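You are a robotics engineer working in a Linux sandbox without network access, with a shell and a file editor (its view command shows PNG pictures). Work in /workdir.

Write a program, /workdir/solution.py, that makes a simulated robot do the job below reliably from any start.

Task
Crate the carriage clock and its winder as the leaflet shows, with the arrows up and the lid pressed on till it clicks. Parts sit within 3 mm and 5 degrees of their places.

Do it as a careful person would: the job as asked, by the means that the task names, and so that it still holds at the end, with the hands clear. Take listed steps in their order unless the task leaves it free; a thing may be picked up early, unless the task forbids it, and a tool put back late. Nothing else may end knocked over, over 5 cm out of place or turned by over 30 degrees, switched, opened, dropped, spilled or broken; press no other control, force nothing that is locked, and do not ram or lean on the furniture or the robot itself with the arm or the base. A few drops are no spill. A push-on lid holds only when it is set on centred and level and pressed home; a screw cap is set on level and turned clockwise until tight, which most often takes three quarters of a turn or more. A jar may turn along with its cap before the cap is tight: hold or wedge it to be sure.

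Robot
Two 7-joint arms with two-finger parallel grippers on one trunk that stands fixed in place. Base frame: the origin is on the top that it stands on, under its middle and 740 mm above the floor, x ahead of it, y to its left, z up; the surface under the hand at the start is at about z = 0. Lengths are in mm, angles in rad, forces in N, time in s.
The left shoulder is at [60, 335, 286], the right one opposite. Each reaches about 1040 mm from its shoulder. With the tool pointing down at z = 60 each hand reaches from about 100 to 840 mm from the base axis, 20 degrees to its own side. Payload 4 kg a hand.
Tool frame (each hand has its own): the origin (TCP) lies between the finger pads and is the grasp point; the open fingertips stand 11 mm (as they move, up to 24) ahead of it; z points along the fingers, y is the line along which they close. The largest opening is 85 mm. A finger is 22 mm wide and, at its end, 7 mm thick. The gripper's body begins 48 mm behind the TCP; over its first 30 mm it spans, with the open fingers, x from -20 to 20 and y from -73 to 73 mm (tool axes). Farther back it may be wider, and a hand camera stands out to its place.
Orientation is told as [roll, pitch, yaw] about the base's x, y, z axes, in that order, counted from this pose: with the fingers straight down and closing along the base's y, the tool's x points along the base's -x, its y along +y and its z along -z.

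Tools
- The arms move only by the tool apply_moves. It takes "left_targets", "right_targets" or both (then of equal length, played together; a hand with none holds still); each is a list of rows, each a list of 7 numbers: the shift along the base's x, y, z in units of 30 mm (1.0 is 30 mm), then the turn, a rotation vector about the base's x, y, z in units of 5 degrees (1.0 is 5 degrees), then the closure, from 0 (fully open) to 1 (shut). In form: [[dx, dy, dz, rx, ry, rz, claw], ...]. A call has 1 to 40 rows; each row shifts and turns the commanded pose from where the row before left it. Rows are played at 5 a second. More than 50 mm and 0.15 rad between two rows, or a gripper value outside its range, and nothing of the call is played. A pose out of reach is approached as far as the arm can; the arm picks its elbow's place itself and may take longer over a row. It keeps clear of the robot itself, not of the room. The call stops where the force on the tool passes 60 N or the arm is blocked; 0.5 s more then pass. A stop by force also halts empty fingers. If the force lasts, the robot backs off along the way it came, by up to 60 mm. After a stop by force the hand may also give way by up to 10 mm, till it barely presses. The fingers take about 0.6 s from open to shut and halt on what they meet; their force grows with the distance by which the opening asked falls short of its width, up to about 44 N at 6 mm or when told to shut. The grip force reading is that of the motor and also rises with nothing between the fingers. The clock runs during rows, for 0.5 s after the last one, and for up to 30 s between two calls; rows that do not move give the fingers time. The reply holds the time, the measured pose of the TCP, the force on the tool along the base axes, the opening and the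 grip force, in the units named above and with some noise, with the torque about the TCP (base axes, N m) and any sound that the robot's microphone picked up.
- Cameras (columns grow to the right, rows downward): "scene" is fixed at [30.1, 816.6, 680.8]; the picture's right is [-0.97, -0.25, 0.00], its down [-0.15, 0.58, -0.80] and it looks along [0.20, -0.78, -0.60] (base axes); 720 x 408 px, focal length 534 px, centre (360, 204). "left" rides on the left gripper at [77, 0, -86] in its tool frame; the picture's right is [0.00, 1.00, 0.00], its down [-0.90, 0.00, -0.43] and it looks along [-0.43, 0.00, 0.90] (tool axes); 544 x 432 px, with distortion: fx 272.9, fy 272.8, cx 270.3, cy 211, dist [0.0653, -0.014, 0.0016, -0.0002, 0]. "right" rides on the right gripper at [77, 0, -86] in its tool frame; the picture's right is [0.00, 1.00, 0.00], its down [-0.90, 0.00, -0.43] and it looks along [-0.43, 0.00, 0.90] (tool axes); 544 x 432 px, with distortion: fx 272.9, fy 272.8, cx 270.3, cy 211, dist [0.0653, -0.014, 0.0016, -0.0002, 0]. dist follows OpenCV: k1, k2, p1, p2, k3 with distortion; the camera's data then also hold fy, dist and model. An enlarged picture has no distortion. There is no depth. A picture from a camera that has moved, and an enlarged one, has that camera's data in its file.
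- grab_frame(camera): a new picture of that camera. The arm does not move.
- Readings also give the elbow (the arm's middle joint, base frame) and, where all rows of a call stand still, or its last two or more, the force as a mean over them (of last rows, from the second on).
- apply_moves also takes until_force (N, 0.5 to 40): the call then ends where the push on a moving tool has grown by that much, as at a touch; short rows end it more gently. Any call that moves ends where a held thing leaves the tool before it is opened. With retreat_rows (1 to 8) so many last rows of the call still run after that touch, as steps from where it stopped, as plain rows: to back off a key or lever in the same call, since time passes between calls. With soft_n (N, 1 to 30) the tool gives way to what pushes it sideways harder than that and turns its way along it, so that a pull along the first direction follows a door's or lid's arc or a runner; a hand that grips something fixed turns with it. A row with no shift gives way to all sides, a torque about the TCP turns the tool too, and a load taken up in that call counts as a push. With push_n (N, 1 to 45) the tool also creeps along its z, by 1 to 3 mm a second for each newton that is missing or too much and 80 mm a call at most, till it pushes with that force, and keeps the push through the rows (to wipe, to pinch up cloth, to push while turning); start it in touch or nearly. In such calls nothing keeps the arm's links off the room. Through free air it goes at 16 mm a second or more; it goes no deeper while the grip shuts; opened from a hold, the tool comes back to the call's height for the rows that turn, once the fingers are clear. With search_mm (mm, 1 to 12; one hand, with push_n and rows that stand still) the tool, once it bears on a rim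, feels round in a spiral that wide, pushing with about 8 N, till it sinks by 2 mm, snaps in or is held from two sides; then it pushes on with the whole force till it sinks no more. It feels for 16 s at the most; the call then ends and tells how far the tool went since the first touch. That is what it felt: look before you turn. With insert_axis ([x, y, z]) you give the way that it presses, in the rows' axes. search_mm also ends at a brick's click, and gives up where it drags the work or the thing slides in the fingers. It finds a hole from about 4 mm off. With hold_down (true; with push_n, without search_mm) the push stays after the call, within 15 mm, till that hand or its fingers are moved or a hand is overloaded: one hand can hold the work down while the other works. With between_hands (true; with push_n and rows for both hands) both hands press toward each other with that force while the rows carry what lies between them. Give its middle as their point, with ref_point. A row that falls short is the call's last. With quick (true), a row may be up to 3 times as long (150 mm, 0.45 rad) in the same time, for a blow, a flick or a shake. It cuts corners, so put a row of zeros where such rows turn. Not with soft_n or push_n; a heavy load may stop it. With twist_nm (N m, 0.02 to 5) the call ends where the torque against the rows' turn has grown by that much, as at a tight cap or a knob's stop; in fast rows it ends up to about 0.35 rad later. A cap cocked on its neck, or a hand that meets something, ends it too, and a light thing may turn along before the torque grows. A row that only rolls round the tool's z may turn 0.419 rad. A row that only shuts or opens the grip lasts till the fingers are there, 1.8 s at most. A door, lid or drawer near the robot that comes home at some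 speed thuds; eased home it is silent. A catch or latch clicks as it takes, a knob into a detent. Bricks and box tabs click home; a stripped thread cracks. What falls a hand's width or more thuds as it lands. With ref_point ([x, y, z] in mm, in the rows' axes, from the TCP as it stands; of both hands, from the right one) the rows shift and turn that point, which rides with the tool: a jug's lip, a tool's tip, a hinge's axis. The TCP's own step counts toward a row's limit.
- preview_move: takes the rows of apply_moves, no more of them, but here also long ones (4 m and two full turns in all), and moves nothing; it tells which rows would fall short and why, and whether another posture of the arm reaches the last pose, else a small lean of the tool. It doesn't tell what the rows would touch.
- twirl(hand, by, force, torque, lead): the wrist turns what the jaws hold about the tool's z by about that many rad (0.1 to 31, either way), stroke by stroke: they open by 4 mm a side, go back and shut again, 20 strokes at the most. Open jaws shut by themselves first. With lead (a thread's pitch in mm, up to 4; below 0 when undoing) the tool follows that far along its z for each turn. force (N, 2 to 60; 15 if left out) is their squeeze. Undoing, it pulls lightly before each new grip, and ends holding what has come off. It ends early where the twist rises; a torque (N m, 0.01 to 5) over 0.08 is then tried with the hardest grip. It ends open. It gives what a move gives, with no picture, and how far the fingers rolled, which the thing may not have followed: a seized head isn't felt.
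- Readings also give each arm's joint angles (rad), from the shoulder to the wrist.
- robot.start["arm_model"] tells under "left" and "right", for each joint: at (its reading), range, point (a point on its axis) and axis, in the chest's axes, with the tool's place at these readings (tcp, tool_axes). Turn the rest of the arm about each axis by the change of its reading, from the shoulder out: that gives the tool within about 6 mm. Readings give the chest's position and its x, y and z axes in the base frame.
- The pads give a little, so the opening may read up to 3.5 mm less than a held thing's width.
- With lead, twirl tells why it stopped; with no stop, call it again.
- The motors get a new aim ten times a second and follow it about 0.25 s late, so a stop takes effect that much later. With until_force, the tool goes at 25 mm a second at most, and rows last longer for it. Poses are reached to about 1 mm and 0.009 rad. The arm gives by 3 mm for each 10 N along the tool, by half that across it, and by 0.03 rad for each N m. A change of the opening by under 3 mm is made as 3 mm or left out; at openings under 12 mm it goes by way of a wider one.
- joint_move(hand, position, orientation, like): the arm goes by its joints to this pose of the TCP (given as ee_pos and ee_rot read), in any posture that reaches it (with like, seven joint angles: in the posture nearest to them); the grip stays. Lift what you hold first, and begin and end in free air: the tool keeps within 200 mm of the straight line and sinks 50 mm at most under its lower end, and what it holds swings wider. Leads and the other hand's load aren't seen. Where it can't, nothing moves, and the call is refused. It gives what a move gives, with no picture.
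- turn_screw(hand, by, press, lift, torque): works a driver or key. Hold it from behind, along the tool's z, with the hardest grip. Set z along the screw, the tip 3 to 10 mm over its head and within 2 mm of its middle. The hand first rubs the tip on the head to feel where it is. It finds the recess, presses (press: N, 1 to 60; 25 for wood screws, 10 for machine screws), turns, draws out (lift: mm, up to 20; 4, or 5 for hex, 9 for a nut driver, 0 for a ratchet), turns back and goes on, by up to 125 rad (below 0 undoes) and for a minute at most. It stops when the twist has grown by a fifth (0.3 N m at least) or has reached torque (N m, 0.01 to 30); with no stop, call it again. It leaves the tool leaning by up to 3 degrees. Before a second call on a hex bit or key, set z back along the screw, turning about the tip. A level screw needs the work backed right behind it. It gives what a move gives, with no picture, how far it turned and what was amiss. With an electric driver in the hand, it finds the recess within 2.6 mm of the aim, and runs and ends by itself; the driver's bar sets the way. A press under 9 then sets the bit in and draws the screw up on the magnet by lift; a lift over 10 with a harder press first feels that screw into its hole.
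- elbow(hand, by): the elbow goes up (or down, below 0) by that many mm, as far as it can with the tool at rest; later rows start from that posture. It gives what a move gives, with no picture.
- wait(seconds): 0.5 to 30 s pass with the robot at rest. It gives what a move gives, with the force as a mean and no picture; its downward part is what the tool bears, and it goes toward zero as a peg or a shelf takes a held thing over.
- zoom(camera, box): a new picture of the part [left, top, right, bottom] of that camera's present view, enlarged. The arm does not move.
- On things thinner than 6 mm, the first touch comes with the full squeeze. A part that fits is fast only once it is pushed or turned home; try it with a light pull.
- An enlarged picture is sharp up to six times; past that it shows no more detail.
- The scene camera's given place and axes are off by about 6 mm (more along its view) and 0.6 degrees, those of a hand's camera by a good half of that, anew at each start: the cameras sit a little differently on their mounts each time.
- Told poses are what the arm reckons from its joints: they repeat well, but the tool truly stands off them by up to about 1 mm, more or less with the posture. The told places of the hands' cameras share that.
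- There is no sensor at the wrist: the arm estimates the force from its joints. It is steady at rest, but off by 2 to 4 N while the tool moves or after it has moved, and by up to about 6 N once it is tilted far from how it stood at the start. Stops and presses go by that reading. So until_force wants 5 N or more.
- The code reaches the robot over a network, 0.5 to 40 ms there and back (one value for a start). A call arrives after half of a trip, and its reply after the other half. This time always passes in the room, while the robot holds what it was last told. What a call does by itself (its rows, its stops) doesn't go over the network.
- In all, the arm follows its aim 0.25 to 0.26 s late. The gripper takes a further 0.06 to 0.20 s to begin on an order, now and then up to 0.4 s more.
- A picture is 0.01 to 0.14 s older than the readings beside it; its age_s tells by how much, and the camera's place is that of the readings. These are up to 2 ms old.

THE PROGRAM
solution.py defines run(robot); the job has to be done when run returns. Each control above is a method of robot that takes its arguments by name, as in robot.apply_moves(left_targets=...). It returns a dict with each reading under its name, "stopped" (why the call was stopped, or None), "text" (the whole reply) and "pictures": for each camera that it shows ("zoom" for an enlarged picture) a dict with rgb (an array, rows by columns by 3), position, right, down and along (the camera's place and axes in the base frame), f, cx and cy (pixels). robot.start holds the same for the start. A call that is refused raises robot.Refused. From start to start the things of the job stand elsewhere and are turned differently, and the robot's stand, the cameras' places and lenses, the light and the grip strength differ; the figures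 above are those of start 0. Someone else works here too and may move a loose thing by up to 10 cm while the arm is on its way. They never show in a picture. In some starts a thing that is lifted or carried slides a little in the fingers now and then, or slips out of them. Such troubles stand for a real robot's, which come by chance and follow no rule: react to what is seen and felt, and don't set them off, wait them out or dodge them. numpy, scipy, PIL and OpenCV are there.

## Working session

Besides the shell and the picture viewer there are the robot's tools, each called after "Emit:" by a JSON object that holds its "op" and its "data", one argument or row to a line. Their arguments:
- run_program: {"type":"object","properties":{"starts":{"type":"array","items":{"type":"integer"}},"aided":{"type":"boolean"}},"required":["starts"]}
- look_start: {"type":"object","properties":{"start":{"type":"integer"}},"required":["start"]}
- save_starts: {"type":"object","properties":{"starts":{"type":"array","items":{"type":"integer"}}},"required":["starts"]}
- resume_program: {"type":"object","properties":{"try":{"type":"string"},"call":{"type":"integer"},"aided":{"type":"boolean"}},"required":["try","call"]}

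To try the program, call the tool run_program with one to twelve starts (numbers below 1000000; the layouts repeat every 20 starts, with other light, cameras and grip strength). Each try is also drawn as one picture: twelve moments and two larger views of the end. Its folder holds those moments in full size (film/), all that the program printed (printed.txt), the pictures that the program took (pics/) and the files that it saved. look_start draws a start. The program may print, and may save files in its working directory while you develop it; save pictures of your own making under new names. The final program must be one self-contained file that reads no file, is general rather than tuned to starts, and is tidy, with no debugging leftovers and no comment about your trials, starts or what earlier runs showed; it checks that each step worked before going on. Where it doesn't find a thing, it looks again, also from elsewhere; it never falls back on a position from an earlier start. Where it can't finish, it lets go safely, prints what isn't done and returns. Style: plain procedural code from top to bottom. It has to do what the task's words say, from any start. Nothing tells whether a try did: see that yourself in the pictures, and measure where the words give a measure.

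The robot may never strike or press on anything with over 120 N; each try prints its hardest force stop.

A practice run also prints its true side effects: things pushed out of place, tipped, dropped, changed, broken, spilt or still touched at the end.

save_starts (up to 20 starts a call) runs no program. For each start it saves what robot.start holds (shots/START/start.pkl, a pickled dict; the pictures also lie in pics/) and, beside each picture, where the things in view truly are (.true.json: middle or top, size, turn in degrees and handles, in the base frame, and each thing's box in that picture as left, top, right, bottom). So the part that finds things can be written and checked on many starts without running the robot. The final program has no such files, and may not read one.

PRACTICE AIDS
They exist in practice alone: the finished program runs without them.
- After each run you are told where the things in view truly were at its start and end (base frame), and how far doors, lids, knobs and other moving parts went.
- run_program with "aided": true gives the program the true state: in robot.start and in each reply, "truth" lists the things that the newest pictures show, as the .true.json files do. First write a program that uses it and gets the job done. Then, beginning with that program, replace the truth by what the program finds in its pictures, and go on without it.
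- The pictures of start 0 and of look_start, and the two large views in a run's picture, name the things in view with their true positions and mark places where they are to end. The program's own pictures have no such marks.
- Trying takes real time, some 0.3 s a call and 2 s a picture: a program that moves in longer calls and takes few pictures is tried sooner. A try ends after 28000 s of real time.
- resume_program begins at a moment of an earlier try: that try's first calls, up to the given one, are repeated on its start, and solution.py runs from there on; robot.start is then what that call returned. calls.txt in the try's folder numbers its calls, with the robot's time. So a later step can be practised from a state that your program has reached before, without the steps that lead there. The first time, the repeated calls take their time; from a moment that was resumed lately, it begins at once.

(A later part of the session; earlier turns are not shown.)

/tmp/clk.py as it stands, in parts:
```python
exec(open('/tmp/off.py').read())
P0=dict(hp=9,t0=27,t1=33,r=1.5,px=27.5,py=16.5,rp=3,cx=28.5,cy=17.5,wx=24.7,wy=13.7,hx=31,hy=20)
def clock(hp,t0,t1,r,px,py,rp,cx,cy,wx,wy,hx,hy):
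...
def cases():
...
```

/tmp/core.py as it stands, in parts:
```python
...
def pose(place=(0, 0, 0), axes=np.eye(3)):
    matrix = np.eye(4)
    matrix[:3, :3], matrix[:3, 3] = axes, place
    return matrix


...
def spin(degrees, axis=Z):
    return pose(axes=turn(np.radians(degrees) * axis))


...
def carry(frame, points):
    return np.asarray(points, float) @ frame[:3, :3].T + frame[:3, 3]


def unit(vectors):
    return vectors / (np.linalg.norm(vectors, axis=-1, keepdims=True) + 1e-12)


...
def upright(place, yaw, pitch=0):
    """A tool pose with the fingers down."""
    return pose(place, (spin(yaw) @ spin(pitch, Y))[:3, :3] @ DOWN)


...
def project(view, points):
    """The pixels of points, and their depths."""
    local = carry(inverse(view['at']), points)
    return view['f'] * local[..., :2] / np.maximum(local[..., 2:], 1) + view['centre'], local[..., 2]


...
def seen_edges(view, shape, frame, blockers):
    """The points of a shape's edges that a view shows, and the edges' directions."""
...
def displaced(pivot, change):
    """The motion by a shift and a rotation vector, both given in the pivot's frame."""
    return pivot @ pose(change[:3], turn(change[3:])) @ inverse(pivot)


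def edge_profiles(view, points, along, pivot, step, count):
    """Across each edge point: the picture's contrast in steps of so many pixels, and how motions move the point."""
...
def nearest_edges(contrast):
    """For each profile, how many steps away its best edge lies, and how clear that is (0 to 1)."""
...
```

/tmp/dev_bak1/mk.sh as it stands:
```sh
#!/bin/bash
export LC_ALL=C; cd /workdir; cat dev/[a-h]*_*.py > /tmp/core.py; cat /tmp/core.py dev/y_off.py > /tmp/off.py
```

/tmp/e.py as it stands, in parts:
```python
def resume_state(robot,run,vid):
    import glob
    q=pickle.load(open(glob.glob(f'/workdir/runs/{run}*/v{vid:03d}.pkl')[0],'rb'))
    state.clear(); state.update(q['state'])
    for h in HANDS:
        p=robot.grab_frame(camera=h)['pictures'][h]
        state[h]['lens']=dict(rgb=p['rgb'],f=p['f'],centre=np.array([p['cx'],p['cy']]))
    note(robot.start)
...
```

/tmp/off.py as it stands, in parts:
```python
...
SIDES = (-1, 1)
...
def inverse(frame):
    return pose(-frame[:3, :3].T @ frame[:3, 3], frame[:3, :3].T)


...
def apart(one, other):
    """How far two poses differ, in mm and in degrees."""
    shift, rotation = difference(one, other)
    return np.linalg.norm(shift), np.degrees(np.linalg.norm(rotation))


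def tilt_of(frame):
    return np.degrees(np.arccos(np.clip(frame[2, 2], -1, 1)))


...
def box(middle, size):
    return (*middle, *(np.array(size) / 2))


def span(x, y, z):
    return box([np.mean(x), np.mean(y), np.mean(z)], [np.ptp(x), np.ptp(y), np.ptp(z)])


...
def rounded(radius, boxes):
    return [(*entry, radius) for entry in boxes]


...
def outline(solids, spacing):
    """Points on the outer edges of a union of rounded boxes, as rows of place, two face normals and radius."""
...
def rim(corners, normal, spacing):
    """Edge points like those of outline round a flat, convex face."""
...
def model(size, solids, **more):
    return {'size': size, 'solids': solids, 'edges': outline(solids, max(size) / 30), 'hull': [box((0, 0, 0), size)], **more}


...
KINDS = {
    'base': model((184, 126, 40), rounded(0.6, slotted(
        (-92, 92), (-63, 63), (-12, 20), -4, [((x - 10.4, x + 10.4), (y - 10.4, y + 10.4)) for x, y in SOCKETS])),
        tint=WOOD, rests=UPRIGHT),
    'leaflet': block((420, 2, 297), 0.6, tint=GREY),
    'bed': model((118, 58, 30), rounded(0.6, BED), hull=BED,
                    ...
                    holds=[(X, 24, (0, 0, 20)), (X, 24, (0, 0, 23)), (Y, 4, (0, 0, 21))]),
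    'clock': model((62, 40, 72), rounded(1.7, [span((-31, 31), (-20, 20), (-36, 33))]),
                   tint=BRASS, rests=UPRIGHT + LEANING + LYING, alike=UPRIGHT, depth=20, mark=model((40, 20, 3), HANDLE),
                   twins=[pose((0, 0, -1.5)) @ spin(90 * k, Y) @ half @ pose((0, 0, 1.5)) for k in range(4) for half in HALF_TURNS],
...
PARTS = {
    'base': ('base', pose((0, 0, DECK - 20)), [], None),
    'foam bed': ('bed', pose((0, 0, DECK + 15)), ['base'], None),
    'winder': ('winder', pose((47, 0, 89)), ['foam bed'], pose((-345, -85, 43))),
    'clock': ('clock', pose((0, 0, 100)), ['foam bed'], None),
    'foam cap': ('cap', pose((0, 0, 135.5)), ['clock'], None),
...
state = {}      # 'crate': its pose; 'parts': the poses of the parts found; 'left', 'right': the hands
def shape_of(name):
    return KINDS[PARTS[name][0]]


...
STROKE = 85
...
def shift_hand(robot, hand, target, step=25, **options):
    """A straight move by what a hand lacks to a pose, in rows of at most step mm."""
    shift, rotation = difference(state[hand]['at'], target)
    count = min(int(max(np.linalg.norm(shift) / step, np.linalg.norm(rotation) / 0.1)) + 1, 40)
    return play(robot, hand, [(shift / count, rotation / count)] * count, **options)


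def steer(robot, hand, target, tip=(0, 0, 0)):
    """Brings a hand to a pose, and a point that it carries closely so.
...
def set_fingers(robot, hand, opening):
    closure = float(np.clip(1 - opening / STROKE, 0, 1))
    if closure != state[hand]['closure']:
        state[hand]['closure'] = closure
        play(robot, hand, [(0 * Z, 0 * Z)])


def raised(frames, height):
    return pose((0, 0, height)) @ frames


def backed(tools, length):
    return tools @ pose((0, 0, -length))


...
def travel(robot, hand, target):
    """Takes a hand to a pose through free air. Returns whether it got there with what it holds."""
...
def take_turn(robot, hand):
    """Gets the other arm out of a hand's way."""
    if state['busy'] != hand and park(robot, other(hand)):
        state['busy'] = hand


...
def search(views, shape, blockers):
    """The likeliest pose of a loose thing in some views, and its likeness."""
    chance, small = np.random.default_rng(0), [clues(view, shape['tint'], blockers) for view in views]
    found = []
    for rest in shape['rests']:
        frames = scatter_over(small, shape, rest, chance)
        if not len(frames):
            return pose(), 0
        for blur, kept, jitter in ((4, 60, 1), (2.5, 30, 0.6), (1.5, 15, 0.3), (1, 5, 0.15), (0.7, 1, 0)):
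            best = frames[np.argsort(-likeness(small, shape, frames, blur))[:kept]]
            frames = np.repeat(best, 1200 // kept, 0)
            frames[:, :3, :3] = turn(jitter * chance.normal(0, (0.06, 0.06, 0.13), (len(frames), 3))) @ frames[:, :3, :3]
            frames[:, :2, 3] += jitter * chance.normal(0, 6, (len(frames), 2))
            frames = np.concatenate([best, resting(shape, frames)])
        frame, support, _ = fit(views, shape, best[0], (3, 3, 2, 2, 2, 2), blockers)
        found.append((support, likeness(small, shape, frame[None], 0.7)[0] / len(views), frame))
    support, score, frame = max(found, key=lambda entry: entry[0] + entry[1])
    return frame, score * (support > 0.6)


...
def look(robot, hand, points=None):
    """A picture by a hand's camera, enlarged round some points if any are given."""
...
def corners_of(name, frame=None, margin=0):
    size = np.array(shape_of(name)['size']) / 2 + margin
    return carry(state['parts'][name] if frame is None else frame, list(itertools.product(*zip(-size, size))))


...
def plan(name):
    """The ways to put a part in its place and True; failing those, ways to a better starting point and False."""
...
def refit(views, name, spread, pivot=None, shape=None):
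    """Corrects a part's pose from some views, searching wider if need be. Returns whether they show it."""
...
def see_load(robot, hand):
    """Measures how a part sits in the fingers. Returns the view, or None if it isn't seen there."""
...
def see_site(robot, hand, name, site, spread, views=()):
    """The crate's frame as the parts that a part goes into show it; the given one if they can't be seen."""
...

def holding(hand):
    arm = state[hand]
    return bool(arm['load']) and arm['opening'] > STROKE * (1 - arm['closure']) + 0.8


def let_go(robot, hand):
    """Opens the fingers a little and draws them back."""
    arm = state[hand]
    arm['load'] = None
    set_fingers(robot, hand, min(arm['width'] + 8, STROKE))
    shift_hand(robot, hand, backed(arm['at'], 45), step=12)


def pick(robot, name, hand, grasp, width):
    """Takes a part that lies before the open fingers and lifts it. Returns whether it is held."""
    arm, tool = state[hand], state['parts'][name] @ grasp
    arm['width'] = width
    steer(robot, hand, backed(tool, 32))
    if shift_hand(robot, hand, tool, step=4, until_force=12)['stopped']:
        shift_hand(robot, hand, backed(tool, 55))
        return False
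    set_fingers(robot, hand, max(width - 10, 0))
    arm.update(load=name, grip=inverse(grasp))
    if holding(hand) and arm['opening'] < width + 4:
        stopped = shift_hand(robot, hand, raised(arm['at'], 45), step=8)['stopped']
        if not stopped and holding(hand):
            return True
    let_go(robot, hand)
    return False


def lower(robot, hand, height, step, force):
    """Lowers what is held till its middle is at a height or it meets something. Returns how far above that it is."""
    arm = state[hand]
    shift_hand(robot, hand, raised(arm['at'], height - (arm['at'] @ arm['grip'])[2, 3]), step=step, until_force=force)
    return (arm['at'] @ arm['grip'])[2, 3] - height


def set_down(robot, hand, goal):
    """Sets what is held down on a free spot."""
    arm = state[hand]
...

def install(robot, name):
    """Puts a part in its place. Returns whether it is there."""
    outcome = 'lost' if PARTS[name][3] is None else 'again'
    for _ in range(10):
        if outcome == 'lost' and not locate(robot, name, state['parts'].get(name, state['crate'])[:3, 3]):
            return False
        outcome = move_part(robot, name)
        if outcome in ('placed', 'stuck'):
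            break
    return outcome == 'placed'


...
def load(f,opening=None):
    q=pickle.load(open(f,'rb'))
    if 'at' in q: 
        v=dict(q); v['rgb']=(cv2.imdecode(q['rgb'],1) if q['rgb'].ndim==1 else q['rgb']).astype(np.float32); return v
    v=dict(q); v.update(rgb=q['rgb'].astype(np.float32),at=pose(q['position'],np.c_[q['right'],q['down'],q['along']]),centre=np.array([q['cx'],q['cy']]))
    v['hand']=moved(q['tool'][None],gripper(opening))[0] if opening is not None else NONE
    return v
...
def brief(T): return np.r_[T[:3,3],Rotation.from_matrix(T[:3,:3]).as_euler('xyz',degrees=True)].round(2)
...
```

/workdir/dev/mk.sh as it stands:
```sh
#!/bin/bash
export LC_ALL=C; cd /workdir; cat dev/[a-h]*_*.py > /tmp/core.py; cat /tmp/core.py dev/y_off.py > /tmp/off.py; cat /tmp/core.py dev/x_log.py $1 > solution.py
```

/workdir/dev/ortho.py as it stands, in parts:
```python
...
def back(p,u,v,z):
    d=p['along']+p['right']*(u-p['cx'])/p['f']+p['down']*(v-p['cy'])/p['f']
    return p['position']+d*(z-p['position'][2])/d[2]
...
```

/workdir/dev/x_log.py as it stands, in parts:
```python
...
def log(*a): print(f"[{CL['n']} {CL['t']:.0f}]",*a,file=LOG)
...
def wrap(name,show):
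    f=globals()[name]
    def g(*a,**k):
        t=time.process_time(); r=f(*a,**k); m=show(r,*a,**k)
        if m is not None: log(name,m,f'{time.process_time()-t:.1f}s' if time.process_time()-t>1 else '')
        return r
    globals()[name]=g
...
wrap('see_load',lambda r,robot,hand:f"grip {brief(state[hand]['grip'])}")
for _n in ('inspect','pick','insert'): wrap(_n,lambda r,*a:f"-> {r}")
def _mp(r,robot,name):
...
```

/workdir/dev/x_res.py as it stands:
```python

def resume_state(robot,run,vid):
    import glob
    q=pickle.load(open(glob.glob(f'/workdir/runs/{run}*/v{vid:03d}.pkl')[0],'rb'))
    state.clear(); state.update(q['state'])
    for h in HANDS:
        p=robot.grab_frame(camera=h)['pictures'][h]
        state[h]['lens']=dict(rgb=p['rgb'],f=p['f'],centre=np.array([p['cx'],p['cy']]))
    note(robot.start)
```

View /tmp/m1.png

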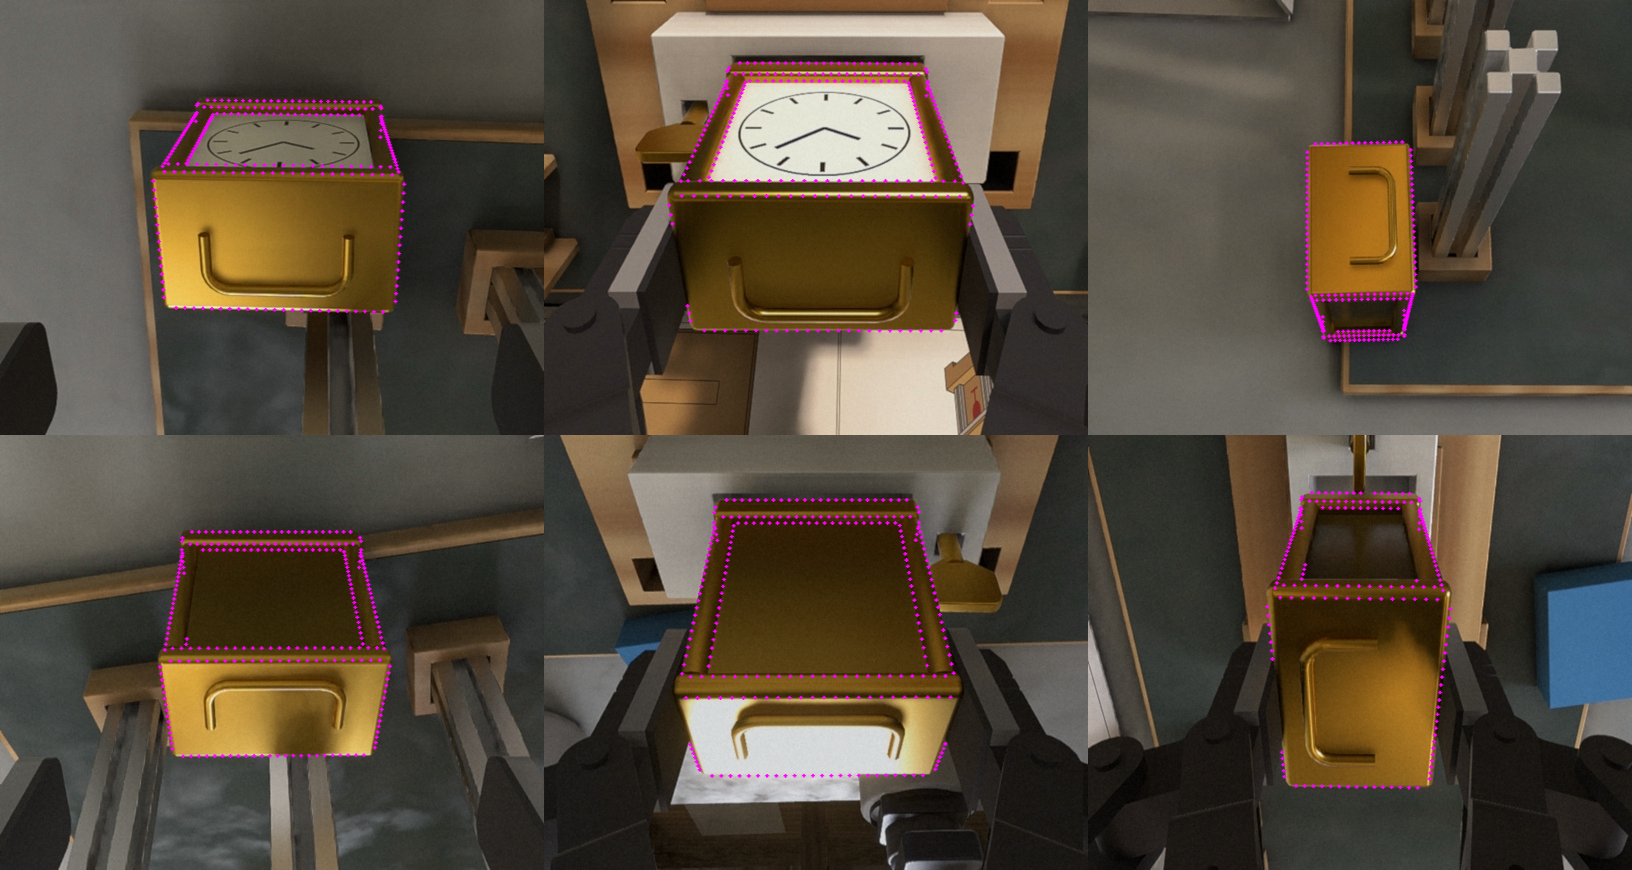

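```bash
cd /workdir; cat > /tmp/s1.py <<'E'
exec(open('/tmp/clk.py').read())
C=cases(); poses=pickle.load(open('/tmp/clkposes.pkl','rb'))
# joint linear least squares: per-case pose + shape params
names=['hp','t0','t1','r','px','py','cx','cy','wx','wy','hx','hy']
P=dict(P0)
truez={0:50,5:50,12:50,4:50,11:50,16:50}
def pts(v,P,fr,B):
    sh=clock(**P); e=sh['edges']
    return sh
def placed_pts(v,sh,fr):
    edges, eye = sh['edges'], v['at'][:3, 3]
    points, radius = carry(fr, edges[:, :3]), edges[:, 9:]
    one, two = edges[:, 3:6] @ fr[:3, :3].T, edges[:, 6:9] @ fr[:3, :3].T
    along, sight = np.cross(one, two), unit(eye - points)
    facing = np.array([(sight * n).sum(1) for n in (one, two)]); crease = facing.min(0) > 0
    outward = unit(np.cross(along, sight)); outward *= np.sign((outward * (one + two)).sum(1, keepdims=True))
    return points+radius * (np.where(crease[:, None], unit(one + two), outward) - one - two),along,crease
for it in range(5):
    sh=clock(**P); alt={}
    for n in names:
        for d in (1e-3,-1e-3):
            a=clock(**{**P,n:P[n]+d})
            if len(a['edges'])==len(sh['edges']): alt[n]=(a,d); break
    rows=[];rhs=[];W=[];N=len(C)*6+len(names)
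    for c,(tag,vs,_,B,pv) in enumerate(C):
        fr=poses[c]; piv=pose(fr[:3,3])
        for v in vs:
            p,al=seen_edges(v,sh,fr,np.vstack([B,v['hand']]))
            allp,_,cr=placed_pts(v,sh,fr); idx=np.argmin(np.linalg.norm(p[:,None]-allp,axis=2),1)
            sc=v['f']/project(v,p)[1].mean(); step=max(.15*sc,.7)
            con,sl=edge_profiles(v,p,al,piv,step,7); off,cl=nearest_edges(con)
            J=np.zeros((len(p),N)); J[:,c*6:c*6+6]=sl
            for k,n in enumerate(names):
                J[:,len(C)*6+k]=((placed_pts(v,alt[n][0],fr)[0]-allp)[idx]/alt[n][1]*sl[:,:3]).sum(1)
            rows.append(J);rhs.append(off);W.append(cl*np.where(cr[idx]&(sh['edges'][idx,9]>1),.2,1))
        if c in truez:
            J=np.zeros((3,N)); J[0,c*6+2]=1;J[1,c*6+3]=57;J[2,c*6+4]=57
            tl=np.cross(fr[:3,2],Z)
            rows.append(J);rhs.append(np.r_[50-fr[2,3],57*tl[:2]]);W.append(np.full(3,150.))
    J=np.vstack(rows);b=np.concatenate(rhs);w=np.concatenate(W);x=np.zeros(N)
    pr=np.r_[np.tile([.3,.3,.3,300,300,300],len(C)),np.full(len(names),20.)]
    for width in (3,2,1.5):
        ww=w/(1+((b-J@x)/width)**2); x=np.linalg.solve(J.T*ww@J+np.diag(pr),J.T*ww@b)
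    for c in range(len(C)): poses[c]=displaced(pose(poses[c][:3,3]),x[c*6:c*6+6])@poses[c]
    for k,n in enumerate(names): P[n]+=x[len(C)*6+k]
    print({n:round(float(P[n]),2) for n in names}, round(float(np.sum(ww)),0))
for c in truez: print(C[c][0],brief(poses[c]))
E
python /tmp/s1.py
```

```text
Traceback (most recent call last):
  File "/tmp/s1.py", line 34, in <module>
    J[:,len(C)*6+k]=((placed_pts(v,alt[n][0],fr)[0]-allp)[idx]/alt[n][1]*sl[:,:3]).sum(1)
                                   ~~~^^^
KeyError: 't0'
```

```bash
cd /workdir; sed -i 's/P0=dict(hp=9,t0=27,t1=33/P0=dict(hp=9.02,t0=27.07,t1=33.03/; s/wx=24.7,wy=13.7/wx=24.71,wy=13.71/' /tmp/clk.py; python /tmp/s1.py
```

```text
{'hp': 9.31, 't0': 27.18, 't1': 33.0, 'r': 1.62, 'px': 27.5, 'py': 16.3, 'cx': 28.53, 'cy': 16.91, 'wx': 24.6, 'wy': 13.7, 'hx': 30.74, 'hy': 19.8} 6184.0
{'hp': 9.33, 't0': 27.31, 't1': 33.19, 'r': 1.75, 'px': 27.48, 'py': 16.28, 'cx': 28.51, 'cy': 16.48, 'wx': 24.66, 'wy': 13.75, 'hx': 30.71, 'hy': 19.79} 6517.0
{'hp': 9.3, 't0': 27.38, 't1': 33.39, 'r': 1.92, 'px': 27.46, 'py': 16.26, 'cx': 28.48, 'cy': 16.29, 'wx': 24.7, 'wy': 13.78, 'hx': 30.7, 'hy': 19.79} 6652.0
{'hp': 9.28, 't0': 27.39, 't1': 33.52, 'r': 2.05, 'px': 27.46, 'py': 16.26, 'cx': 28.46, 'cy': 16.23, 'wx': 24.73, 'wy': 13.78, 'hx': 30.68, 'hy': 19.79} 6643.0
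{'hp': 9.24, 't0': 27.35, 't1': 33.58, 'r': 2.15, 'px': 27.44, 'py': 16.26, 'cx': 28.45, 'cy': 16.18, 'wx': 24.74, 'wy': 13.77, 'hx': 30.68, 'hy': 19.81} 6586.0
40#34 [429.58 412.52  49.94   0.14  -0.07  91.47]
42#32 [ 484.46  381.68   49.8    -0.09    0.06 -100.11]
49#25 [310.4  415.03  50.     0.18  -0.09  90.2 ]
40#32 [429.73 413.04  49.87   0.33   0.27  91.12]
42#27 [ 484.06  381.89   50.09   -0.08   -0.01 -100.83]
49#18 [311.38 414.97  50.92   0.07   0.03  90.31]
```

```bash
cd /workdir; python - <<'E'
import re
def sub(f,a,b,n=1):
    s=open(f).read(); assert s.count(a)>=1,(f,a); open(f,'w').write(s.replace(a,b) if n==0 else s.replace(a,b,n))
sub('dev/c_parts.py',"BOW = [","""PLATES = rounded(1.9, [span((-30.7, 30.7), (-19.8, 19.8), z) for z in ((-36, -26.7), (27.4, 33.4))])
CASE = rounded(0, [span((-28.5, 28.5), (-16.3, 16.3), (-33, 30))])
PILLARS = rounded(3, [box((27.45 * a, 16.3 * b, 0), (6, 6, 60)) for a in SIDES for b in SIDES])
PANES = np.vstack([rim([s * ahead + t * aside + z * Z for t, z in ((-1, -26.7), (1, -26.7), (1, 27.4), (-1, 27.4))], s * unit(ahead), 2.4)
                   for ahead, aside in ((16.3 * Y, 24.7 * X), (28.5 * X, 13.8 * Y)) for s in SIDES]) * ([1] * 6 + [-1] * 3 + [0])
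BOW = [""")
sub('dev/c_parts.py',"""    'clock': model((62, 40, 72), rounded(1.7, [span((-31, 31), (-20, 20), (-36, 33))]),
""","""    'clock': model((62, 40, 72), PLATES + CASE, edges=np.vstack([outline(PLATES + CASE + PILLARS, 2.4), PANES]),
                   plain=model((62, 40, 72), rounded(1.7, [span((-31, 31), (-20, 20), (-36, 33))])),
""")
sub('dev/ef_find.py',"""    found = []
    for rest""","""    shape, found = shape | shape.get('plain', {}), []
    for rest""")
s=open('dev/h_work.py').read()
a=s.index('def holding'); b=s.index('def install')
s=s[:a]+'''def holding(hand):
    """Whether the fingers stand wider than they were told to, or hold foam, which gives way to them."""
    arm = state[hand]
    return 'soft' in shape_of(arm['load']) or arm['opening'] > STROKE * (1 - arm['closure']) + 0.8


def let_go(robot, hand):
    """Opens the fingers a little and draws them back."""
    arm = state[hand]
    arm['load'] = None
    set_fingers(robot, hand, min(arm['width'] + 8, STROKE))
    shift_hand(robot, hand, backed(arm['at'], 45), step=12)


def pick(robot, name, hand, grasp, width):
    """Takes a part that lies before the open fingers and lifts it. Returns whether it is held."""
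    arm, tool = state[hand], state['parts'][name] @ grasp
    arm['width'] = width
    steer(robot, hand, backed(tool, 32))
    if shift_hand(robot, hand, tool, step=4, until_force=12)['stopped']:
        shift_hand(robot, hand, backed(tool, 55))
        return False
    set_fingers(robot, hand, max(width - 10, 0))
    arm.update(load=name, grip=inverse(grasp))
    if holding(hand) and arm['opening'] < width + 4:
        stopped = shift_hand(robot, hand, raised(arm['at'], 45), step=8)['stopped']
        if not stopped and holding(hand):
            return True
    let_go(robot, hand)
    return False


def lower(robot, hand, height, step, force):
    """Lowers what is held till its middle is at a height or it meets something. Returns how far above that it is."""
    arm = state[hand]
    shift_hand(robot, hand, raised(arm['at'], height - (arm['at'] @ arm['grip'])[2, 3]), step=step, until_force=force)
    return (arm['at'] @ arm['grip'])[2, 3] - height


def set_down(robot, hand, goal):
    """Sets what is held down on a free spot."""
    arm = state[hand]
    see_load(robot, hand)
    shift_hand(robot, hand, raised(goal, 8) @ inverse(arm['grip']), step=8)
    lower(robot, hand, goal[2, 3] - 5, 1.2, 8)


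def goes_in(robot, hand, goal):
    """Lowers what is held into its place in stages. Returns whether it went in without catching or tipping."""
    name = state[hand]['load']
    depth, short = shape_of(name)['depth'], shape_of(name).get('short', 0)
    for height in sorted({max(depth - 5, short), min(short + 4, depth - 5), short}, reverse=True):
        gap = state['parts'][name][2, 3] - goal[2, 3] - height
        lower(robot, hand, goal[2, 3] + height, 1 if gap < 12 else 4, 8 if gap < 12 else 12)
        if see_load(robot, hand) is None:
            return False
        if state['parts'][name][2, 3] > goal[2, 3] + height + 1.8 or tilt_of(state['parts'][name]) > 1.5:
            return False
    return True


def insert(robot, hand, site, alike):
    """Lines what is held up with its place and lowers it in. Returns the crate's frame as seen there, or None."""
    arm, name = state[hand], state[hand]['load']
    depth, foot = shape_of(name)['depth'], -Z * shape_of(name)['size'][2] / 2
    bias, probes = np.zeros(3), iter(PROBES)
    offset = bias
    for attempt in range(len(PROBES)):
        for height in (10, 6) if attempt == 0 else (6,):
            view = see_load(robot, hand)
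            if view is None:
                return None
            site = see_site(robot, hand, name, site, 1.5 if height == 10 else 0.5, [view])
            goal = pose(offset) @ site @ PARTS[name][1] @ alike
            steer(robot, hand, raised(goal, depth + height - 3) @ inverse(arm['grip']), carry(arm['grip'], foot))
        if goes_in(robot, hand, goal):
            return site
        if not holding(hand):
            return None
        lean = state['parts'][name][:3, 2] * (1, 1, 0)      # it tips away from an edge that it has caught on
        if np.linalg.norm(lean) > 0.02:
            offset = bias = bias + 0.6 * unit(lean)
        else:
            offset = bias + site[:3, :3] @ next(probes)
        shift_hand(robot, hand, raised(arm['at'], goal[2, 3] + depth + 8 - state['parts'][name][2, 3]), step=8)
    return None


PROBES = [(r * np.cos(a), r * np.sin(a), 0) for r, count in ((0.6, 4), (1.2, 8)) for a in np.arange(count) * 2 * np.pi / count]


def in_place(name, site):
    """Whether a part sits where the leaflet wants it."""
    goals = site @ PARTS[name][1] @ np.array(shape_of(name)['alike'])
    return any(np.linalg.norm(corners_of(name, goal) - corners_of(name), axis=1).max() < 4
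               and apart(goal, state['parts'][name])[1] < 4.5 for goal in goals)


def move_part(robot, name):
    """One attempt at taking a part to its place, or to a better starting point.

    Returns 'placed', 'again' (its pose is known), 'lost' (it has to be looked for) or 'stuck'.
    """
    options, final = plan(name)
    shape, site, here = shape_of(name), state['crate'], state['parts'][name]
    for hand, grasp, width, opening, goal in options[:24:3]:
        take_turn(robot, hand)
        alike = inverse(state['crate'] @ PARTS[name][1]) @ goal
        hover = raised(goal, shape['depth'] * final + 20)
        if final and shape['size'][1] > 30 and travel(robot, hand, hover @ grasp):
            set_fingers(robot, hand, STROKE)
            site = see_site(robot, hand, name, state['crate'], 2)
        set_fingers(robot, hand, opening)
        if travel(robot, hand, backed(here @ grasp, 55)):
            break
    else:
        return 'stuck'
    if not refit([look(robot, hand, corners_of(name, margin=15))], name, (2, 2, 1, 1, 1, 2.5)):
        return 'lost'
    if max(apart(here, state['parts'][name])) > 6:
        return 'again'
    if not pick(robot, name, hand, grasp, width):
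        return 'lost'
    arm = state[hand]
    see_load(robot, hand)
    if not travel(robot, hand, hover @ inverse(arm['grip'])) or not holding(hand):
        return 'stuck'
    if not final:
        set_down(robot, hand, goal)
        let_go(robot, hand)
        return 'lost'
    site = insert(robot, hand, site, alike)
    if site is None:
        return 'stuck'
    let_go(robot, hand)
    state['parts'][name] = raised(state['parts'][name], -shape.get('short', 0))
    view = look(robot, hand, corners_of(name, margin=25))
    if not refit([view], name, (1.5, 1.5, 1.5, 1.5, 1.5, 1.5)):
        return 'lost'
    return 'placed' if in_place(name, site) else 'again'


'''+s[b:]
open('dev/h_work.py','w').write(s)
sub('dev/x_log.py',"for _n in ('inspect','pick','insert'): wrap(_n,lambda r,*a:f\"-> {r}\")","for _n in ('inspect','pick','goes_in'): wrap(_n,lambda r,*a:f\"-> {r}\")")
E
bash dev/mk.sh; python -c "exec(open('/tmp/off.py').read()); print(len(KINDS['clock']['edges']))"
```

```text
900
```

Emit:
{"op": "run_program", "data": {
  "starts": [40,42,49],
  "aided": true
}}

```text
start 40: the program ran to its end; ended at 324 s after 246 calls; force stops 0; side effects: crate cap is still touched; picture: runs/022_start40/film.png
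truly, at the start (base frame, mm): foam bed middle [290.0, 240.0, 29.0], turned -90.0 degrees; carriage clock middle [430.0, 413.0, 50.0], turned 91.0 degrees; clock winder middle [200.0, 375.0, 43.0], turned -90.0 degrees; foam cap middle [152.0, 8.0, 26.0], turned 36.0 degrees; corner post middle [385.0, 200.0, 78.0], turned -90.0 degrees; corner post middle [385.0, 265.0, 78.0], turned -90.0 degrees; corner post middle [385.0, 330.0, 78.0], turned -90.0 degrees; corner post middle [385.0, 395.0, 78.0], turned -90.0 degrees; long panel middle [400.0, -180.0, 61.0], turned -90.0 degrees; short panel middle [400.0, -325.0, 61.0], turned -90.0 degrees; long panel middle [345.0, -180.0, 61.0], turned -90.0 degrees; short panel middle [345.0, -325.0, 61.0], turned -90.0 degrees; crate lid middle [225.0, -333.0, 31.0], turned -139.0 degrees; crate leaflet middle [561.0, 32.0, 133.0], turned -92.0 degrees; crate base middle [285.0, 30.0, 37.0], turned -90.0 degrees; crate job board middle [285.0, 30.0, 15.0], turned -90.0 degrees
truly, at the end (base frame, mm): foam bed middle [284.0, 30.0, 69.0], turned -90.0 degrees; carriage clock middle [283.0, 30.0, 100.0], turned -90.0 degrees; foam cap middle [288.0, 31.0, 152.0], turned 90.0 degrees; corner post middle [385.0, 200.0, 78.0], turned -90.0 degrees; corner post middle [385.0, 265.0, 78.0], turned -90.0 degrees; corner post middle [385.0, 330.0, 78.0], turned -90.0 degrees; corner post middle [385.0, 395.0, 78.0], turned -90.0 degrees; long panel middle [400.0, -180.0, 61.0], turned -90.0 degrees; short panel middle [400.0, -325.0, 61.0], turned -90.0 degrees; long panel middle [345.0, -180.0, 61.0], turned -90.0 degrees; short panel middle [345.0, -325.0, 61.0], turned -90.0 degrees; crate lid middle [225.0, -333.0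, 31.0], turned -139.0 degrees; crate base middle [285.0, 30.0, 37.0], turned -90.0 degrees; crate job board middle [285.0, 30.0, 15.0], turned -90.0 degrees; orange t-shirt middle [271.0, -571.0, 32.0], its own corners (two of the hem, then the upper outer ends) [[186.0, -585.0, 2.0], [263.0, -567.0, 1.0], [319.0, -669.0, 1.0], [214.0, -497.0, 1.0]], the middle of its top edge [361.0, -599.0, 2.0], 20% lying open; crate leaflet middle [561.0, 32.0, 133.0], turned -92.0 degrees
Not done: foam cap
bed:p winder:p clock:p cap:s t 324

start 42: the program ran to its end; ended at 218 s after 184 calls; force stops 0; side effects: crate winder is still touched; picture: runs/022_start42/film.png
truly, at the start (base frame, mm): foam bed middle [346.0, 306.0, 29.0], turned 126.0 degrees; carriage clock middle [485.0, 382.0, 50.0], turned -100.0 degrees; clock winder middle [250.0, 425.0, 43.0], turned -90.0 degrees; foam cap middle [197.0, 155.0, 26.0], turned 99.0 degrees; corner post middle [435.0, 250.0, 78.0], turned -90.0 degrees; corner post middle [435.0, 315.0, 78.0], turned -90.0 degrees; corner post middle [435.0, 380.0, 78.0], turned -90.0 degrees; corner post middle [435.0, 445.0, 78.0], turned -90.0 degrees; long panel middle [450.0, -130.0, 61.0], turned -90.0 degrees; short panel middle [450.0, -275.0, 61.0], turned -90.0 degrees; long panel middle [395.0, -130.0, 61.0], turned -90.0 degrees; short panel middle [395.0, -275.0, 61.0], turned -90.0 degrees; crate lid middle [239.0, -223.0, 31.0], turned -136.0 degrees; towel middle [322.0, 736.0, 21.0], its own corners [[286.0, 709.0, 3.0], [372.0, 631.0, 3.0], [351.0, 892.0, 5.0], [188.0, 737.0, 4.0]], 30% lying open; crate leaflet middle [615.0, 80.0, 133.0], turned -90.0 degrees; crate base middle [335.0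, 80.0, 37.0], turned -90.0 degrees
truly, at the end (base frame, mm): foam bed middle [334.0, 80.0, 69.0], turned -91.0 degrees; carriage clock middle [485.0, 382.0, 50.0], turned -100.0 degrees; clock winder middle [330.0, 33.0, 118.0], turned -90.0 degrees; foam cap middle [197.0, 155.0, 26.0], turned 99.0 degrees; corner post middle [435.0, 250.0, 78.0], turned -90.0 degrees; corner post middle [435.0, 315.0, 78.0], turned -90.0 degrees; corner post middle [435.0, 380.0, 78.0], turned -90.0 degrees; corner post middle [435.0, 445.0, 78.0], turned -90.0 degrees; long panel middle [450.0, -130.0, 61.0], turned -90.0 degrees; short panel middle [450.0, -275.0, 61.0], turned -90.0 degrees; long panel middle [395.0, -130.0, 61.0], turned -90.0 degrees; short panel middle [395.0, -275.0, 61.0], turned -90.0 degrees; crate lid middle [239.0, -223.0, 31.0], turned -135.0 degrees; crate base middle [335.0, 80.0, 37.0], turned -90.0 degrees; crate job board middle [335.0, 80.0, 15.0], turned -90.0 degrees; crate leaflet middle [615.0, 80.0, 133.0], turned -90.0 degrees
Not done: winder
bed:p winder:s t 218

start 49: the program ran to its end; ended at 69 s after 38 calls; force stops 0; side effects: none; picture: runs/022_start49/film.png
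truly, at the start (base frame, mm): foam bed middle [269.0, 308.0, 29.0], turned -4.0 degrees; carriage clock middle [311.0, 415.0, 50.0], turned 90.0 degrees; clock winder middle [200.0, 475.0, 43.0], turned -90.0 degrees; foam cap middle [132.0, 84.0, 26.0], turned -104.0 degrees; corner post middle [385.0, 300.0, 78.0], turned -90.0 degrees; corner post middle [385.0, 365.0, 78.0], turned -90.0 degrees; corner post middle [385.0, 430.0, 78.0], turned -90.0 degrees; corner post middle [385.0, 495.0, 78.0], turned -90.0 degrees; long panel middle [400.0, -80.0, 61.0], turned -90.0 degrees; short panel middle [400.0, -225.0, 61.0], turned -90.0 degrees; long panel middle [345.0, -80.0, 61.0], turned -90.0 degrees; short panel middle [345.0, -225.0, 61.0], turned -90.0 degrees; crate lid middle [135.0, -178.0, 31.0], turned 20.0 degrees; crate base middle [285.0, 130.0, 37.0], turned -90.0 degrees; crate leaflet middle [562.0, 140.0, 133.0], turned -91.0 degrees; crate job board middle [285.0, 130.0, 15.0], turned -90.0 degrees
truly, at the end (base frame, mm): foam bed middle [194.0, 342.0, 29.0], turned 1.0 degrees; carriage clock middle [311.0, 415.0, 50.0], turned 90.0 degrees; clock winder middle [200.0, 475.0, 43.0], turned -90.0 degrees; foam cap middle [132.0, 84.0, 26.0], turned -104.0 degrees; corner post middle [385.0, 300.0, 78.0], turned -90.0 degrees; corner post middle [385.0, 365.0, 78.0], turned -90.0 degrees; corner post middle [385.0, 430.0, 78.0], turned -90.0 degrees; corner post middle [385.0, 495.0, 78.0], turned -90.0 degrees; long panel middle [400.0, -80.0, 61.0], turned -90.0 degrees; long panel middle [345.0, -80.0, 61.0], turned -90.0 degrees; crate lid middle [135.0, -178.0, 31.0], turned 20.0 degrees; crate base middle [285.0, 130.0, 37.0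], turned -90.0 degrees; crate job board middle [285.0, 130.0, 15.0], turned -90.0 degrees; crate leaflet middle [562.0, 140.0, 133.0], turned -91.0 degrees; towel middle [272.0, 786.0, 21.0], its own corners [[236.0, 759.0, 3.0], [321.0, 681.0, 3.0], [300.0, 943.0, 5.0], [138.0, 787.0, 4.0]], 30% lying open
Not done: foam bed
bed:s t 68
```

```bash
cd /workdir; dev/lg 022_start49 "plan foam bed" 30; echo; dev/lg 022_start42 "plan winder" 45 | cut -c1-130; echo; dev/lg 022_start40 "plan clock" 80 | cut -c1-140
```

```text
[21 40] plan foam bed n 30 final True right w 58 o 80.0 slant 0/0 goal [0 0 69 0 0 0.] 
[23 47] fit #3 see_site v[9] sup 0.98 n 246 d [0.28 0.07] [0.01 -0.26 -0.11 -0.01 -0.03 0.06] 
[26 52] fit #4 refit v[10] sup 1.00 n 150 d [1 0.19] [-178.25 -16.23 28.35 0.11 -0.05 86.49] 
[34 63] pick -> True 
[35 63] fit #5 refit v[11] sup 0.17 n 120 d [2.66 2.11] [-179.87 -17.3 71.92 1.1 1.65 87.2] 
[35 63] fit #6 refit v[11] sup 0.18 n 122 d [10.23 6.8] [-183.89 -20.24 66.14 1.25 -1.58 92.84] 
[35 63] see_load grip [-15 0 14.77 180 0 180.] 
[38 68] fit #7 refit v[12] sup 0.31 n 113 d [3.71 1.97] [-3.22 0.27 94.92 -0.19 1.84 -0.03] 
[38 68] fit #8 refit v[12] sup 0.35 n 140 d [6.78 6.82] [-4.72 1.42 90.71 0.63 6.59 1.06] 
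[38 68] see_load grip [-15 0 14.77 180 0 180.] 
[38 68] move_part foam bed ==> stuck 

[59 97] plan winder n 28 final True left w 24 o 46.0 slant 15/15 goal [47 0 89 0 0 0.] 
[64 112] fit #13 refit v[20] sup 0.97 n 88 d [2.87 1.14] [-344.06 -87.66 42.48 -1.13 -0.04 0.14] 
[68 119] pick -> True 
[69 119] fit #14 refit v[21] sup 0.98 n 100 d [0.57 0.95] [-343.57 -87.28 87.56 -0.45 0.55 -0.07] 
[69 119] see_load grip [5.7 -0.17 34.09 -164.35 -0.7 90.02] 
[72 123] fit #15 refit v[22] sup 1.00 n 100 d [0.49 0.24] [46.8 -0.7 128.18 0.28 0.18 0.02] 
[72 123] see_load grip [5.46 -0.13 34.52 -164.13 -0.74 89.93] 
[73 123] fit #16 see_site v[23, 22] sup 0.78 n 219 d [1.86 0.02] [-0.03 -1.86 0.09 0.02 0.01 0.01] 
[75 124] fit #17 refit v[24] sup 1.00 n 100 d [0.22 0.19] [47.04 -1.71 115.97 0.01 -0.03 0.16] 
[75 124] see_load grip [5.33 -0.13 34.7 -164.01 -0.71 89.78] 
[76 124] fit #18 see_site v[25, 24] sup 0.86 n 237 d [0.89 0.05] [0.53 -1.81 -0.61 0.05 -0.02 0.03] 
[80 130] lower left 0.1 part [48.14 -2.34 103.46 0.12 -0.03 0.16] 
[81 130] fit #19 refit v[26] sup 1.00 n 84 d [0.34 1.53] [48.13 -2.28 103.13 1.65 -0.07 0.16] 
[81 130] see_load grip [5.49 -0.15 35 -162.47 -0.67 89.8] 
[81 130] goes_in -> False 
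[83 131] fit #20 refit v[27] sup 1.00 n 100 d [0.52 0.99] [47.66 -2.49 116.03 0.67 -0.06 0.16] 
[83 131] see_load grip [5.02 -0.12 35.24 -163.46 -0.68 89.8] 
[84 131] fit #21 see_site v[28, 27] sup 0.76 n 238 d [0.35 0.1] [0.53 -1.67 -0.93 0.08 -0.01 0.13] 
[89 137] lower left 0.1 part [47.66 -1.81 103.17 0.15 -0.22 0.2] 
[90 137] fit #22 refit v[29] sup 1.00 n 84 d [0.32 1.41] [47.64 -1.58 102.95 1.56 -0.24 0.26] 
[90 137] see_load grip [5.31 -0.14 35.39 -162.05 -0.66 89.75] 
[90 137] goes_in -> False 
[92 138] fit #23 refit v[30] sup 1.00 n 100 d [0.38 1.45] [48.27 -2.14 116.77 0.12 -0.21 0.23] 
[92 138] see_load grip [4.93 -0.11 35.38 -163.49 -0.69 89.77] 
[93 138] fit #24 see_site v[31, 30] sup 0.79 n 235 d [0.13 0.27] [0.49 -1.77 -1.01 0.1 0.03 0.39] 
[99 146] lower left 0.5 part [47.88 -2.91 103.48 0 -0.15 0.68] 
[100 146] fit #25 refit v[32] sup 1.00 n 84 d [0.33 1.55] [47.86 -2.68 103.23 1.55 -0.14 0.56] 
[100 146] see_load grip [5.21 -0.13 35.55 -161.95 -0.74 89.89] 
[100 146] goes_in -> False 
[102 147] fit #26 refit v[33] sup 1.00 n 100 d [0.38 1.45] [47.39 -3.15 116.58 0.22 -0.2 0.45] 
[102 147] see_load grip [4.84 -0.1 35.5 -163.39 -0.71 90.01] 
[103 147] fit #27 see_site v[34, 33] sup 0.81 n 236 d [0.32 0.06] [0.5 -1.59 -1.28 0.16 0.02 0.39] 
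[109 154] lower left 0.8 part [47.52 -3 103.5 -0 0.24 0.43] 
[110 154] fit #28 refit v[35] sup 1.00 n 84 d [0.4 1.51] [47.49 -2.61 103.38 1.5 0.27 0.61] 
[110 154] see_load grip [5.24 -0.13 35.5 -161.88 -0.69 89.83] 
[110 154] goes_in -> False 
[112 155] fit #29 refit v[36] sup 1.00 n 100 d [0.48 1.49] [47.16 -3.72 115.73 0.13 0.15 0.48] 
[112 155] see_load grip [4.77 -0.1 35.59 -163.37 -0.67 89.98] 
[113 155] fit #30 see_site v[37, 36] sup 0.78 n 236 d [0.18 0.06] [0.47 -1.64 -1.11 0.19 0.02 0.44] 
[118 162] lower left 0.2 part [47.29 -3.5 103.08 0.65 -0.07 0.49] 
[119 162] fit #31 refit v[38] sup 0.98 n 84 d [0.4 1.56] [47.27 -3.14 102.89 2.21 -0.01 0.49] 
[119 162] see_load grip [5.16 -0.12 35.67 -161.81 -0.73 89.97] 
[119 162] goes_in -> False 
[121 163] fit #32 refit v[39] sup 0.98 n 100 d [0.49 1.56] [47.32 -4.13 115.71 0.67 -0.03 0.2] 
[121 163] see_load grip [4.69 -0.08 35.78 -163.35 -0.78 90.26] 

[168 222] plan clock n 12 final True left w 62 o 84.0 slant 1/0 goal [0 0 100 0 0 0.] 
[170 229] fit #54 see_site v[58] sup 0.89 n 282 d [0.89 0.32] [0.07 0.46 -0.76 -0.14 -0.02 0.28] 
[174 237] fit #55 refit v[59] sup 0.82 n 249 d [0.93 0.27] [-382.74 143.72 49.05 0.59 -0.22 -178.25] 
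[182 248] pick -> True 
[183 248] fit #56 refit v[60] sup 0.93 n 254 d [0.74 0.35] [-383.77 143.48 95.25 0.27 -0.1 -178.38] 
[183 248] see_load grip [-0.74 0.01 32.86 179.75 -0.13 -89.79] 
[187 256] fit #57 refit v[61] sup 0.98 n 251 d [0.27 0.12] [-0.02 0.46 139.7 -0 0 0.08] 
[187 256] see_load grip [-0.81 0.1 33.1 179.71 -0.23 -89.84] 
[188 256] fit #58 see_site v[62, 61] sup 0.83 n 334 d [0.08 0.12] [0.13 0.49 -0.81 -0.16 -0.04 0.16] 
[194 262] fit #59 refit v[63] sup 0.98 n 247 d [0.26 0.18] [-0.24 0.56 126.55 -0.31 -0.37 0.27] 
[194 262] see_load grip [-0.74 0.08 32.85 179.8 -0.15 -89.96] 
[195 262] fit #60 see_site v[64, 63] sup 0.80 n 312 d [0.28 0.04] [-0.11 0.55 -0.69 -0.19 -0.04 0.19] 
[200 268] lower left -0.6 part [0.4 0.53 113.75 -0.37 0.09 0.15] 
[201 268] fit #61 refit v[65] sup 0.97 n 223 d [0.15 0.16] [0.36 0.53 113.89 -0.27 0.21 0.17] 
[201 268] see_load grip [-0.73 0.12 32.71 179.91 -0.26 -89.98] 
[202 271] lower left -0.0 part [0.26 0.33 103.29 -0.27 0.21 0.17] 
[203 271] fit #62 refit v[66] sup 0.97 n 203 d [0.18 0.15] [0.18 0.22 103.4 -0.31 0.34 0.22] 
[203 271] see_load grip [-0.62 0.2 32.59 179.86 -0.39 -90.04] 
[204 273] lower left 1.1 part [0.28 0.25 100.4 -0.25 0.34 0.22] 
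[205 273] fit #63 refit v[67] sup 0.82 n 192 d [0.27 0.24] [0.3 0 100.52 -0.49 0.33 0.25] 
[205 273] see_load grip [-0.37 0.18 32.48 179.63 -0.38 -90.06] 
[205 273] goes_in -> True 
[208 275] fit #64 refit v[68] sup 0.97 n 192 d [1.83 1.15] [0.21 -0.77 98.86 -1.56 -0.09 0.17] 
[208 275] move_part clock ==> placed 1.0s
[212 285] search (84, 58, 23) v[69, 70] 0.59 [22.34 -132.81 26.05 1.03 0.88 -53.94] 1.2s
[212 285] inspect -> True 1.2s
[212 285] plan foam cap n 84 final True left w 58 o 80.0 slant 1/0 goal [0 0 135.5 0 0 0.] 
[216 294] fit #65 see_site v[71] sup 0.66 n 163 d [1.48 0.5] [0.4 -1.39 0.3 -0.09 -0.06 0.49] 
[220 298] fit #66 refit v[72] sup 0.95 n 132 d [1.35 0.69] [22.73 -133.74 25.16 0.44 0.58 -54.14] 
[227 307] apply l [22.6 -133.4 37.3] F [2.2, -0.5, 2.3] o 49.7 STOP ['stopped in row 1 (left hand): the held thing left the tool; the comman
[228 309] pick -> True 
[229 309] fit #67 refit v[73] sup 0.95 n 107 d [0.64 0.47] [21.99 -133.36 70.03 -0.11 0.25 -54.63] 
[229 309] see_load grip [-0.18 -0.13 12.17 179.78 0.38 -179.85] 
[232 313] fit #68 refit v[74] sup 0.95 n 108 d [0.37 0.92] [0.01 0.18 166.98 0.29 -0.8 0.33] 
[232 313] see_load grip [-0.25 -0.24 12.52 -179.83 1.2 -179.98] 
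[233 313] fit #69 see_site v[75, 74] sup 0.94 n 94 d [3.33 0.34] [0.15 1.93 0.29 -0.06 -0.04 0.15] 
[237 316] fit #70 refit v[76] sup 0.96 n 108 d [0.03 0.08] [0.19 1.84 154.56 0.13 0.09 0.31] 
[237 316] see_load grip [-0.23 -0.23 12.53 -179.76 1.23 -179.96] 
[238 316] fit #71 see_site v[77, 76] sup 0.82 n 70 d [0.63 0.07] [-0.32 2.34 0.36 0 -0.01 0.12] 
[243 323] lower left 1.4 part [-0.11 3.19 144.27 -0.1 0.09 0.2] 
[244 323] fit #72 refit v[78] sup 0.44 n 113 d [3.53 2.91] [-2.17 1.06 146.19 -1.63 2.25 1.39] 
[244 323] fit #73 refit v[78] sup 0.60 n 114 d [10.21 3.63] [2.25 3.41 134.34 -3.41 -1.26 0.88] 
[244 323] see_load grip [-0.23 -0.23 12.53 -179.76 1.23 -179.96] 
[244 323] goes_in -> False 
[246 324] fit #74 refit v[79] sup 0.63 n 108 d [1.21 3.9] [-1.41 2.74 153.83 -0.6 0.97 3.92] 
[246 324] fit #75 refit v[79] sup 0.65 n 111 d [1.83 8.23] [-1.58 2.14 153.19 -7.01 2.15 3.89] 
[246 324] see_load grip [-0.23 -0.23 12.53 -179.76 1.23 -179.96] 
[246 324] move_part foam cap ==> stuck 
```

```bash
cd /workdir; cat > /tmp/e1.py <<'E'
def _run(robot):
    resume_state(robot,'022_start40',74)
    L=state['left']; name=L['load']
    shift_hand(robot,'left',raised(L['at'],60))
    shift_hand(robot,'left',pose((250,30,210))@spin(-112,X)@pose(axes=L['at'][:3,:3]))
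    mid=state['parts'][name][:3,3]
    def T(ry,pitch):
        tool=upright((0,0,0),ry,pitch); cam=tool@state['right']['mount']
        tool[:3,3]=mid-190*cam[:3,:3]@unit(np.array([0,-0.3,1]))-cam[:3,3]
        return tool
    travel(robot,'right',pose((0,-120,0))@T(270,0))
    for pitch in (0,25,50):
        shift_hand(robot,'right',T(270,pitch))
        v=look(robot,'right',corners_of(name,margin=8)); log('view',v['id'],pitch,carry(inverse(state['parts'][name]),v['at'][:3,3]))
E
cat dev/x_res.py /tmp/e1.py > /tmp/e.py; bash dev/mk.sh /tmp/e.py
```

```text
(no output)
```

Emit:
{"op": "resume_program", "data": {
  "try": "022_start40",
  "call": 232,
  "aided": true
}}

```text
start 40: the program ran to its end; ended at 328 s after 12 calls; force stops 0; side effects: crate cap is still touched; picture: runs/023_start40/film.png
truly, at the start (base frame, mm): foam bed middle [290.0, 240.0, 29.0], turned -90.0 degrees; carriage clock middle [430.0, 413.0, 50.0], turned 91.0 degrees; clock winder middle [200.0, 375.0, 43.0], turned -90.0 degrees; foam cap middle [152.0, 8.0, 26.0], turned 36.0 degrees; corner post middle [385.0, 200.0, 78.0], turned -90.0 degrees; corner post middle [385.0, 265.0, 78.0], turned -90.0 degrees; corner post middle [385.0, 330.0, 78.0], turned -90.0 degrees; corner post middle [385.0, 395.0, 78.0], turned -90.0 degrees; long panel middle [400.0, -180.0, 61.0], turned -90.0 degrees; short panel middle [400.0, -325.0, 61.0], turned -90.0 degrees; long panel middle [345.0, -180.0, 61.0], turned -90.0 degrees; short panel middle [345.0, -325.0, 61.0], turned -90.0 degrees; crate lid middle [225.0, -333.0, 31.0], turned -139.0 degrees; crate leaflet middle [561.0, 32.0, 133.0], turned -92.0 degrees; crate base middle [285.0, 30.0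, 37.0], turned -90.0 degrees; crate job board middle [285.0, 30.0, 15.0], turned -90.0 degrees
truly, at the end (base frame, mm): foam bed middle [285.0, 30.0, 69.0], turned -90.0 degrees; carriage clock middle [285.0, 30.0, 100.0], turned -90.0 degrees; clock winder middle [285.0, -17.0, 89.0], turned 89.0 degrees; foam cap middle [268.0, 21.0, 218.0], turned 89.0 degrees; corner post middle [385.0, 200.0, 78.0], turned -90.0 degrees; corner post middle [385.0, 265.0, 78.0], turned -90.0 degrees; corner post middle [385.0, 330.0, 78.0], turned -90.0 degrees; corner post middle [385.0, 395.0, 78.0], turned -90.0 degrees; long panel middle [400.0, -180.0, 61.0], turned -90.0 degrees; short panel middle [400.0, -325.0, 61.0], turned -90.0 degrees; long panel middle [345.0, -180.0, 61.0], turned -90.0 degrees; short panel middle [345.0, -325.0, 61.0], turned -90.0 degrees; crate lid middle [225.0, -333.0, 31.0], turned -139.0 degrees; crate base middle [285.0, 30.0, 37.0], turned -90.0 degrees; crate job board middle [285.0, 30.0, 15.0], turned -90.0 degrees; crate leaflet middle [561.0, 32.0, 133.0], turned -92.0 degrees
 t 328
```

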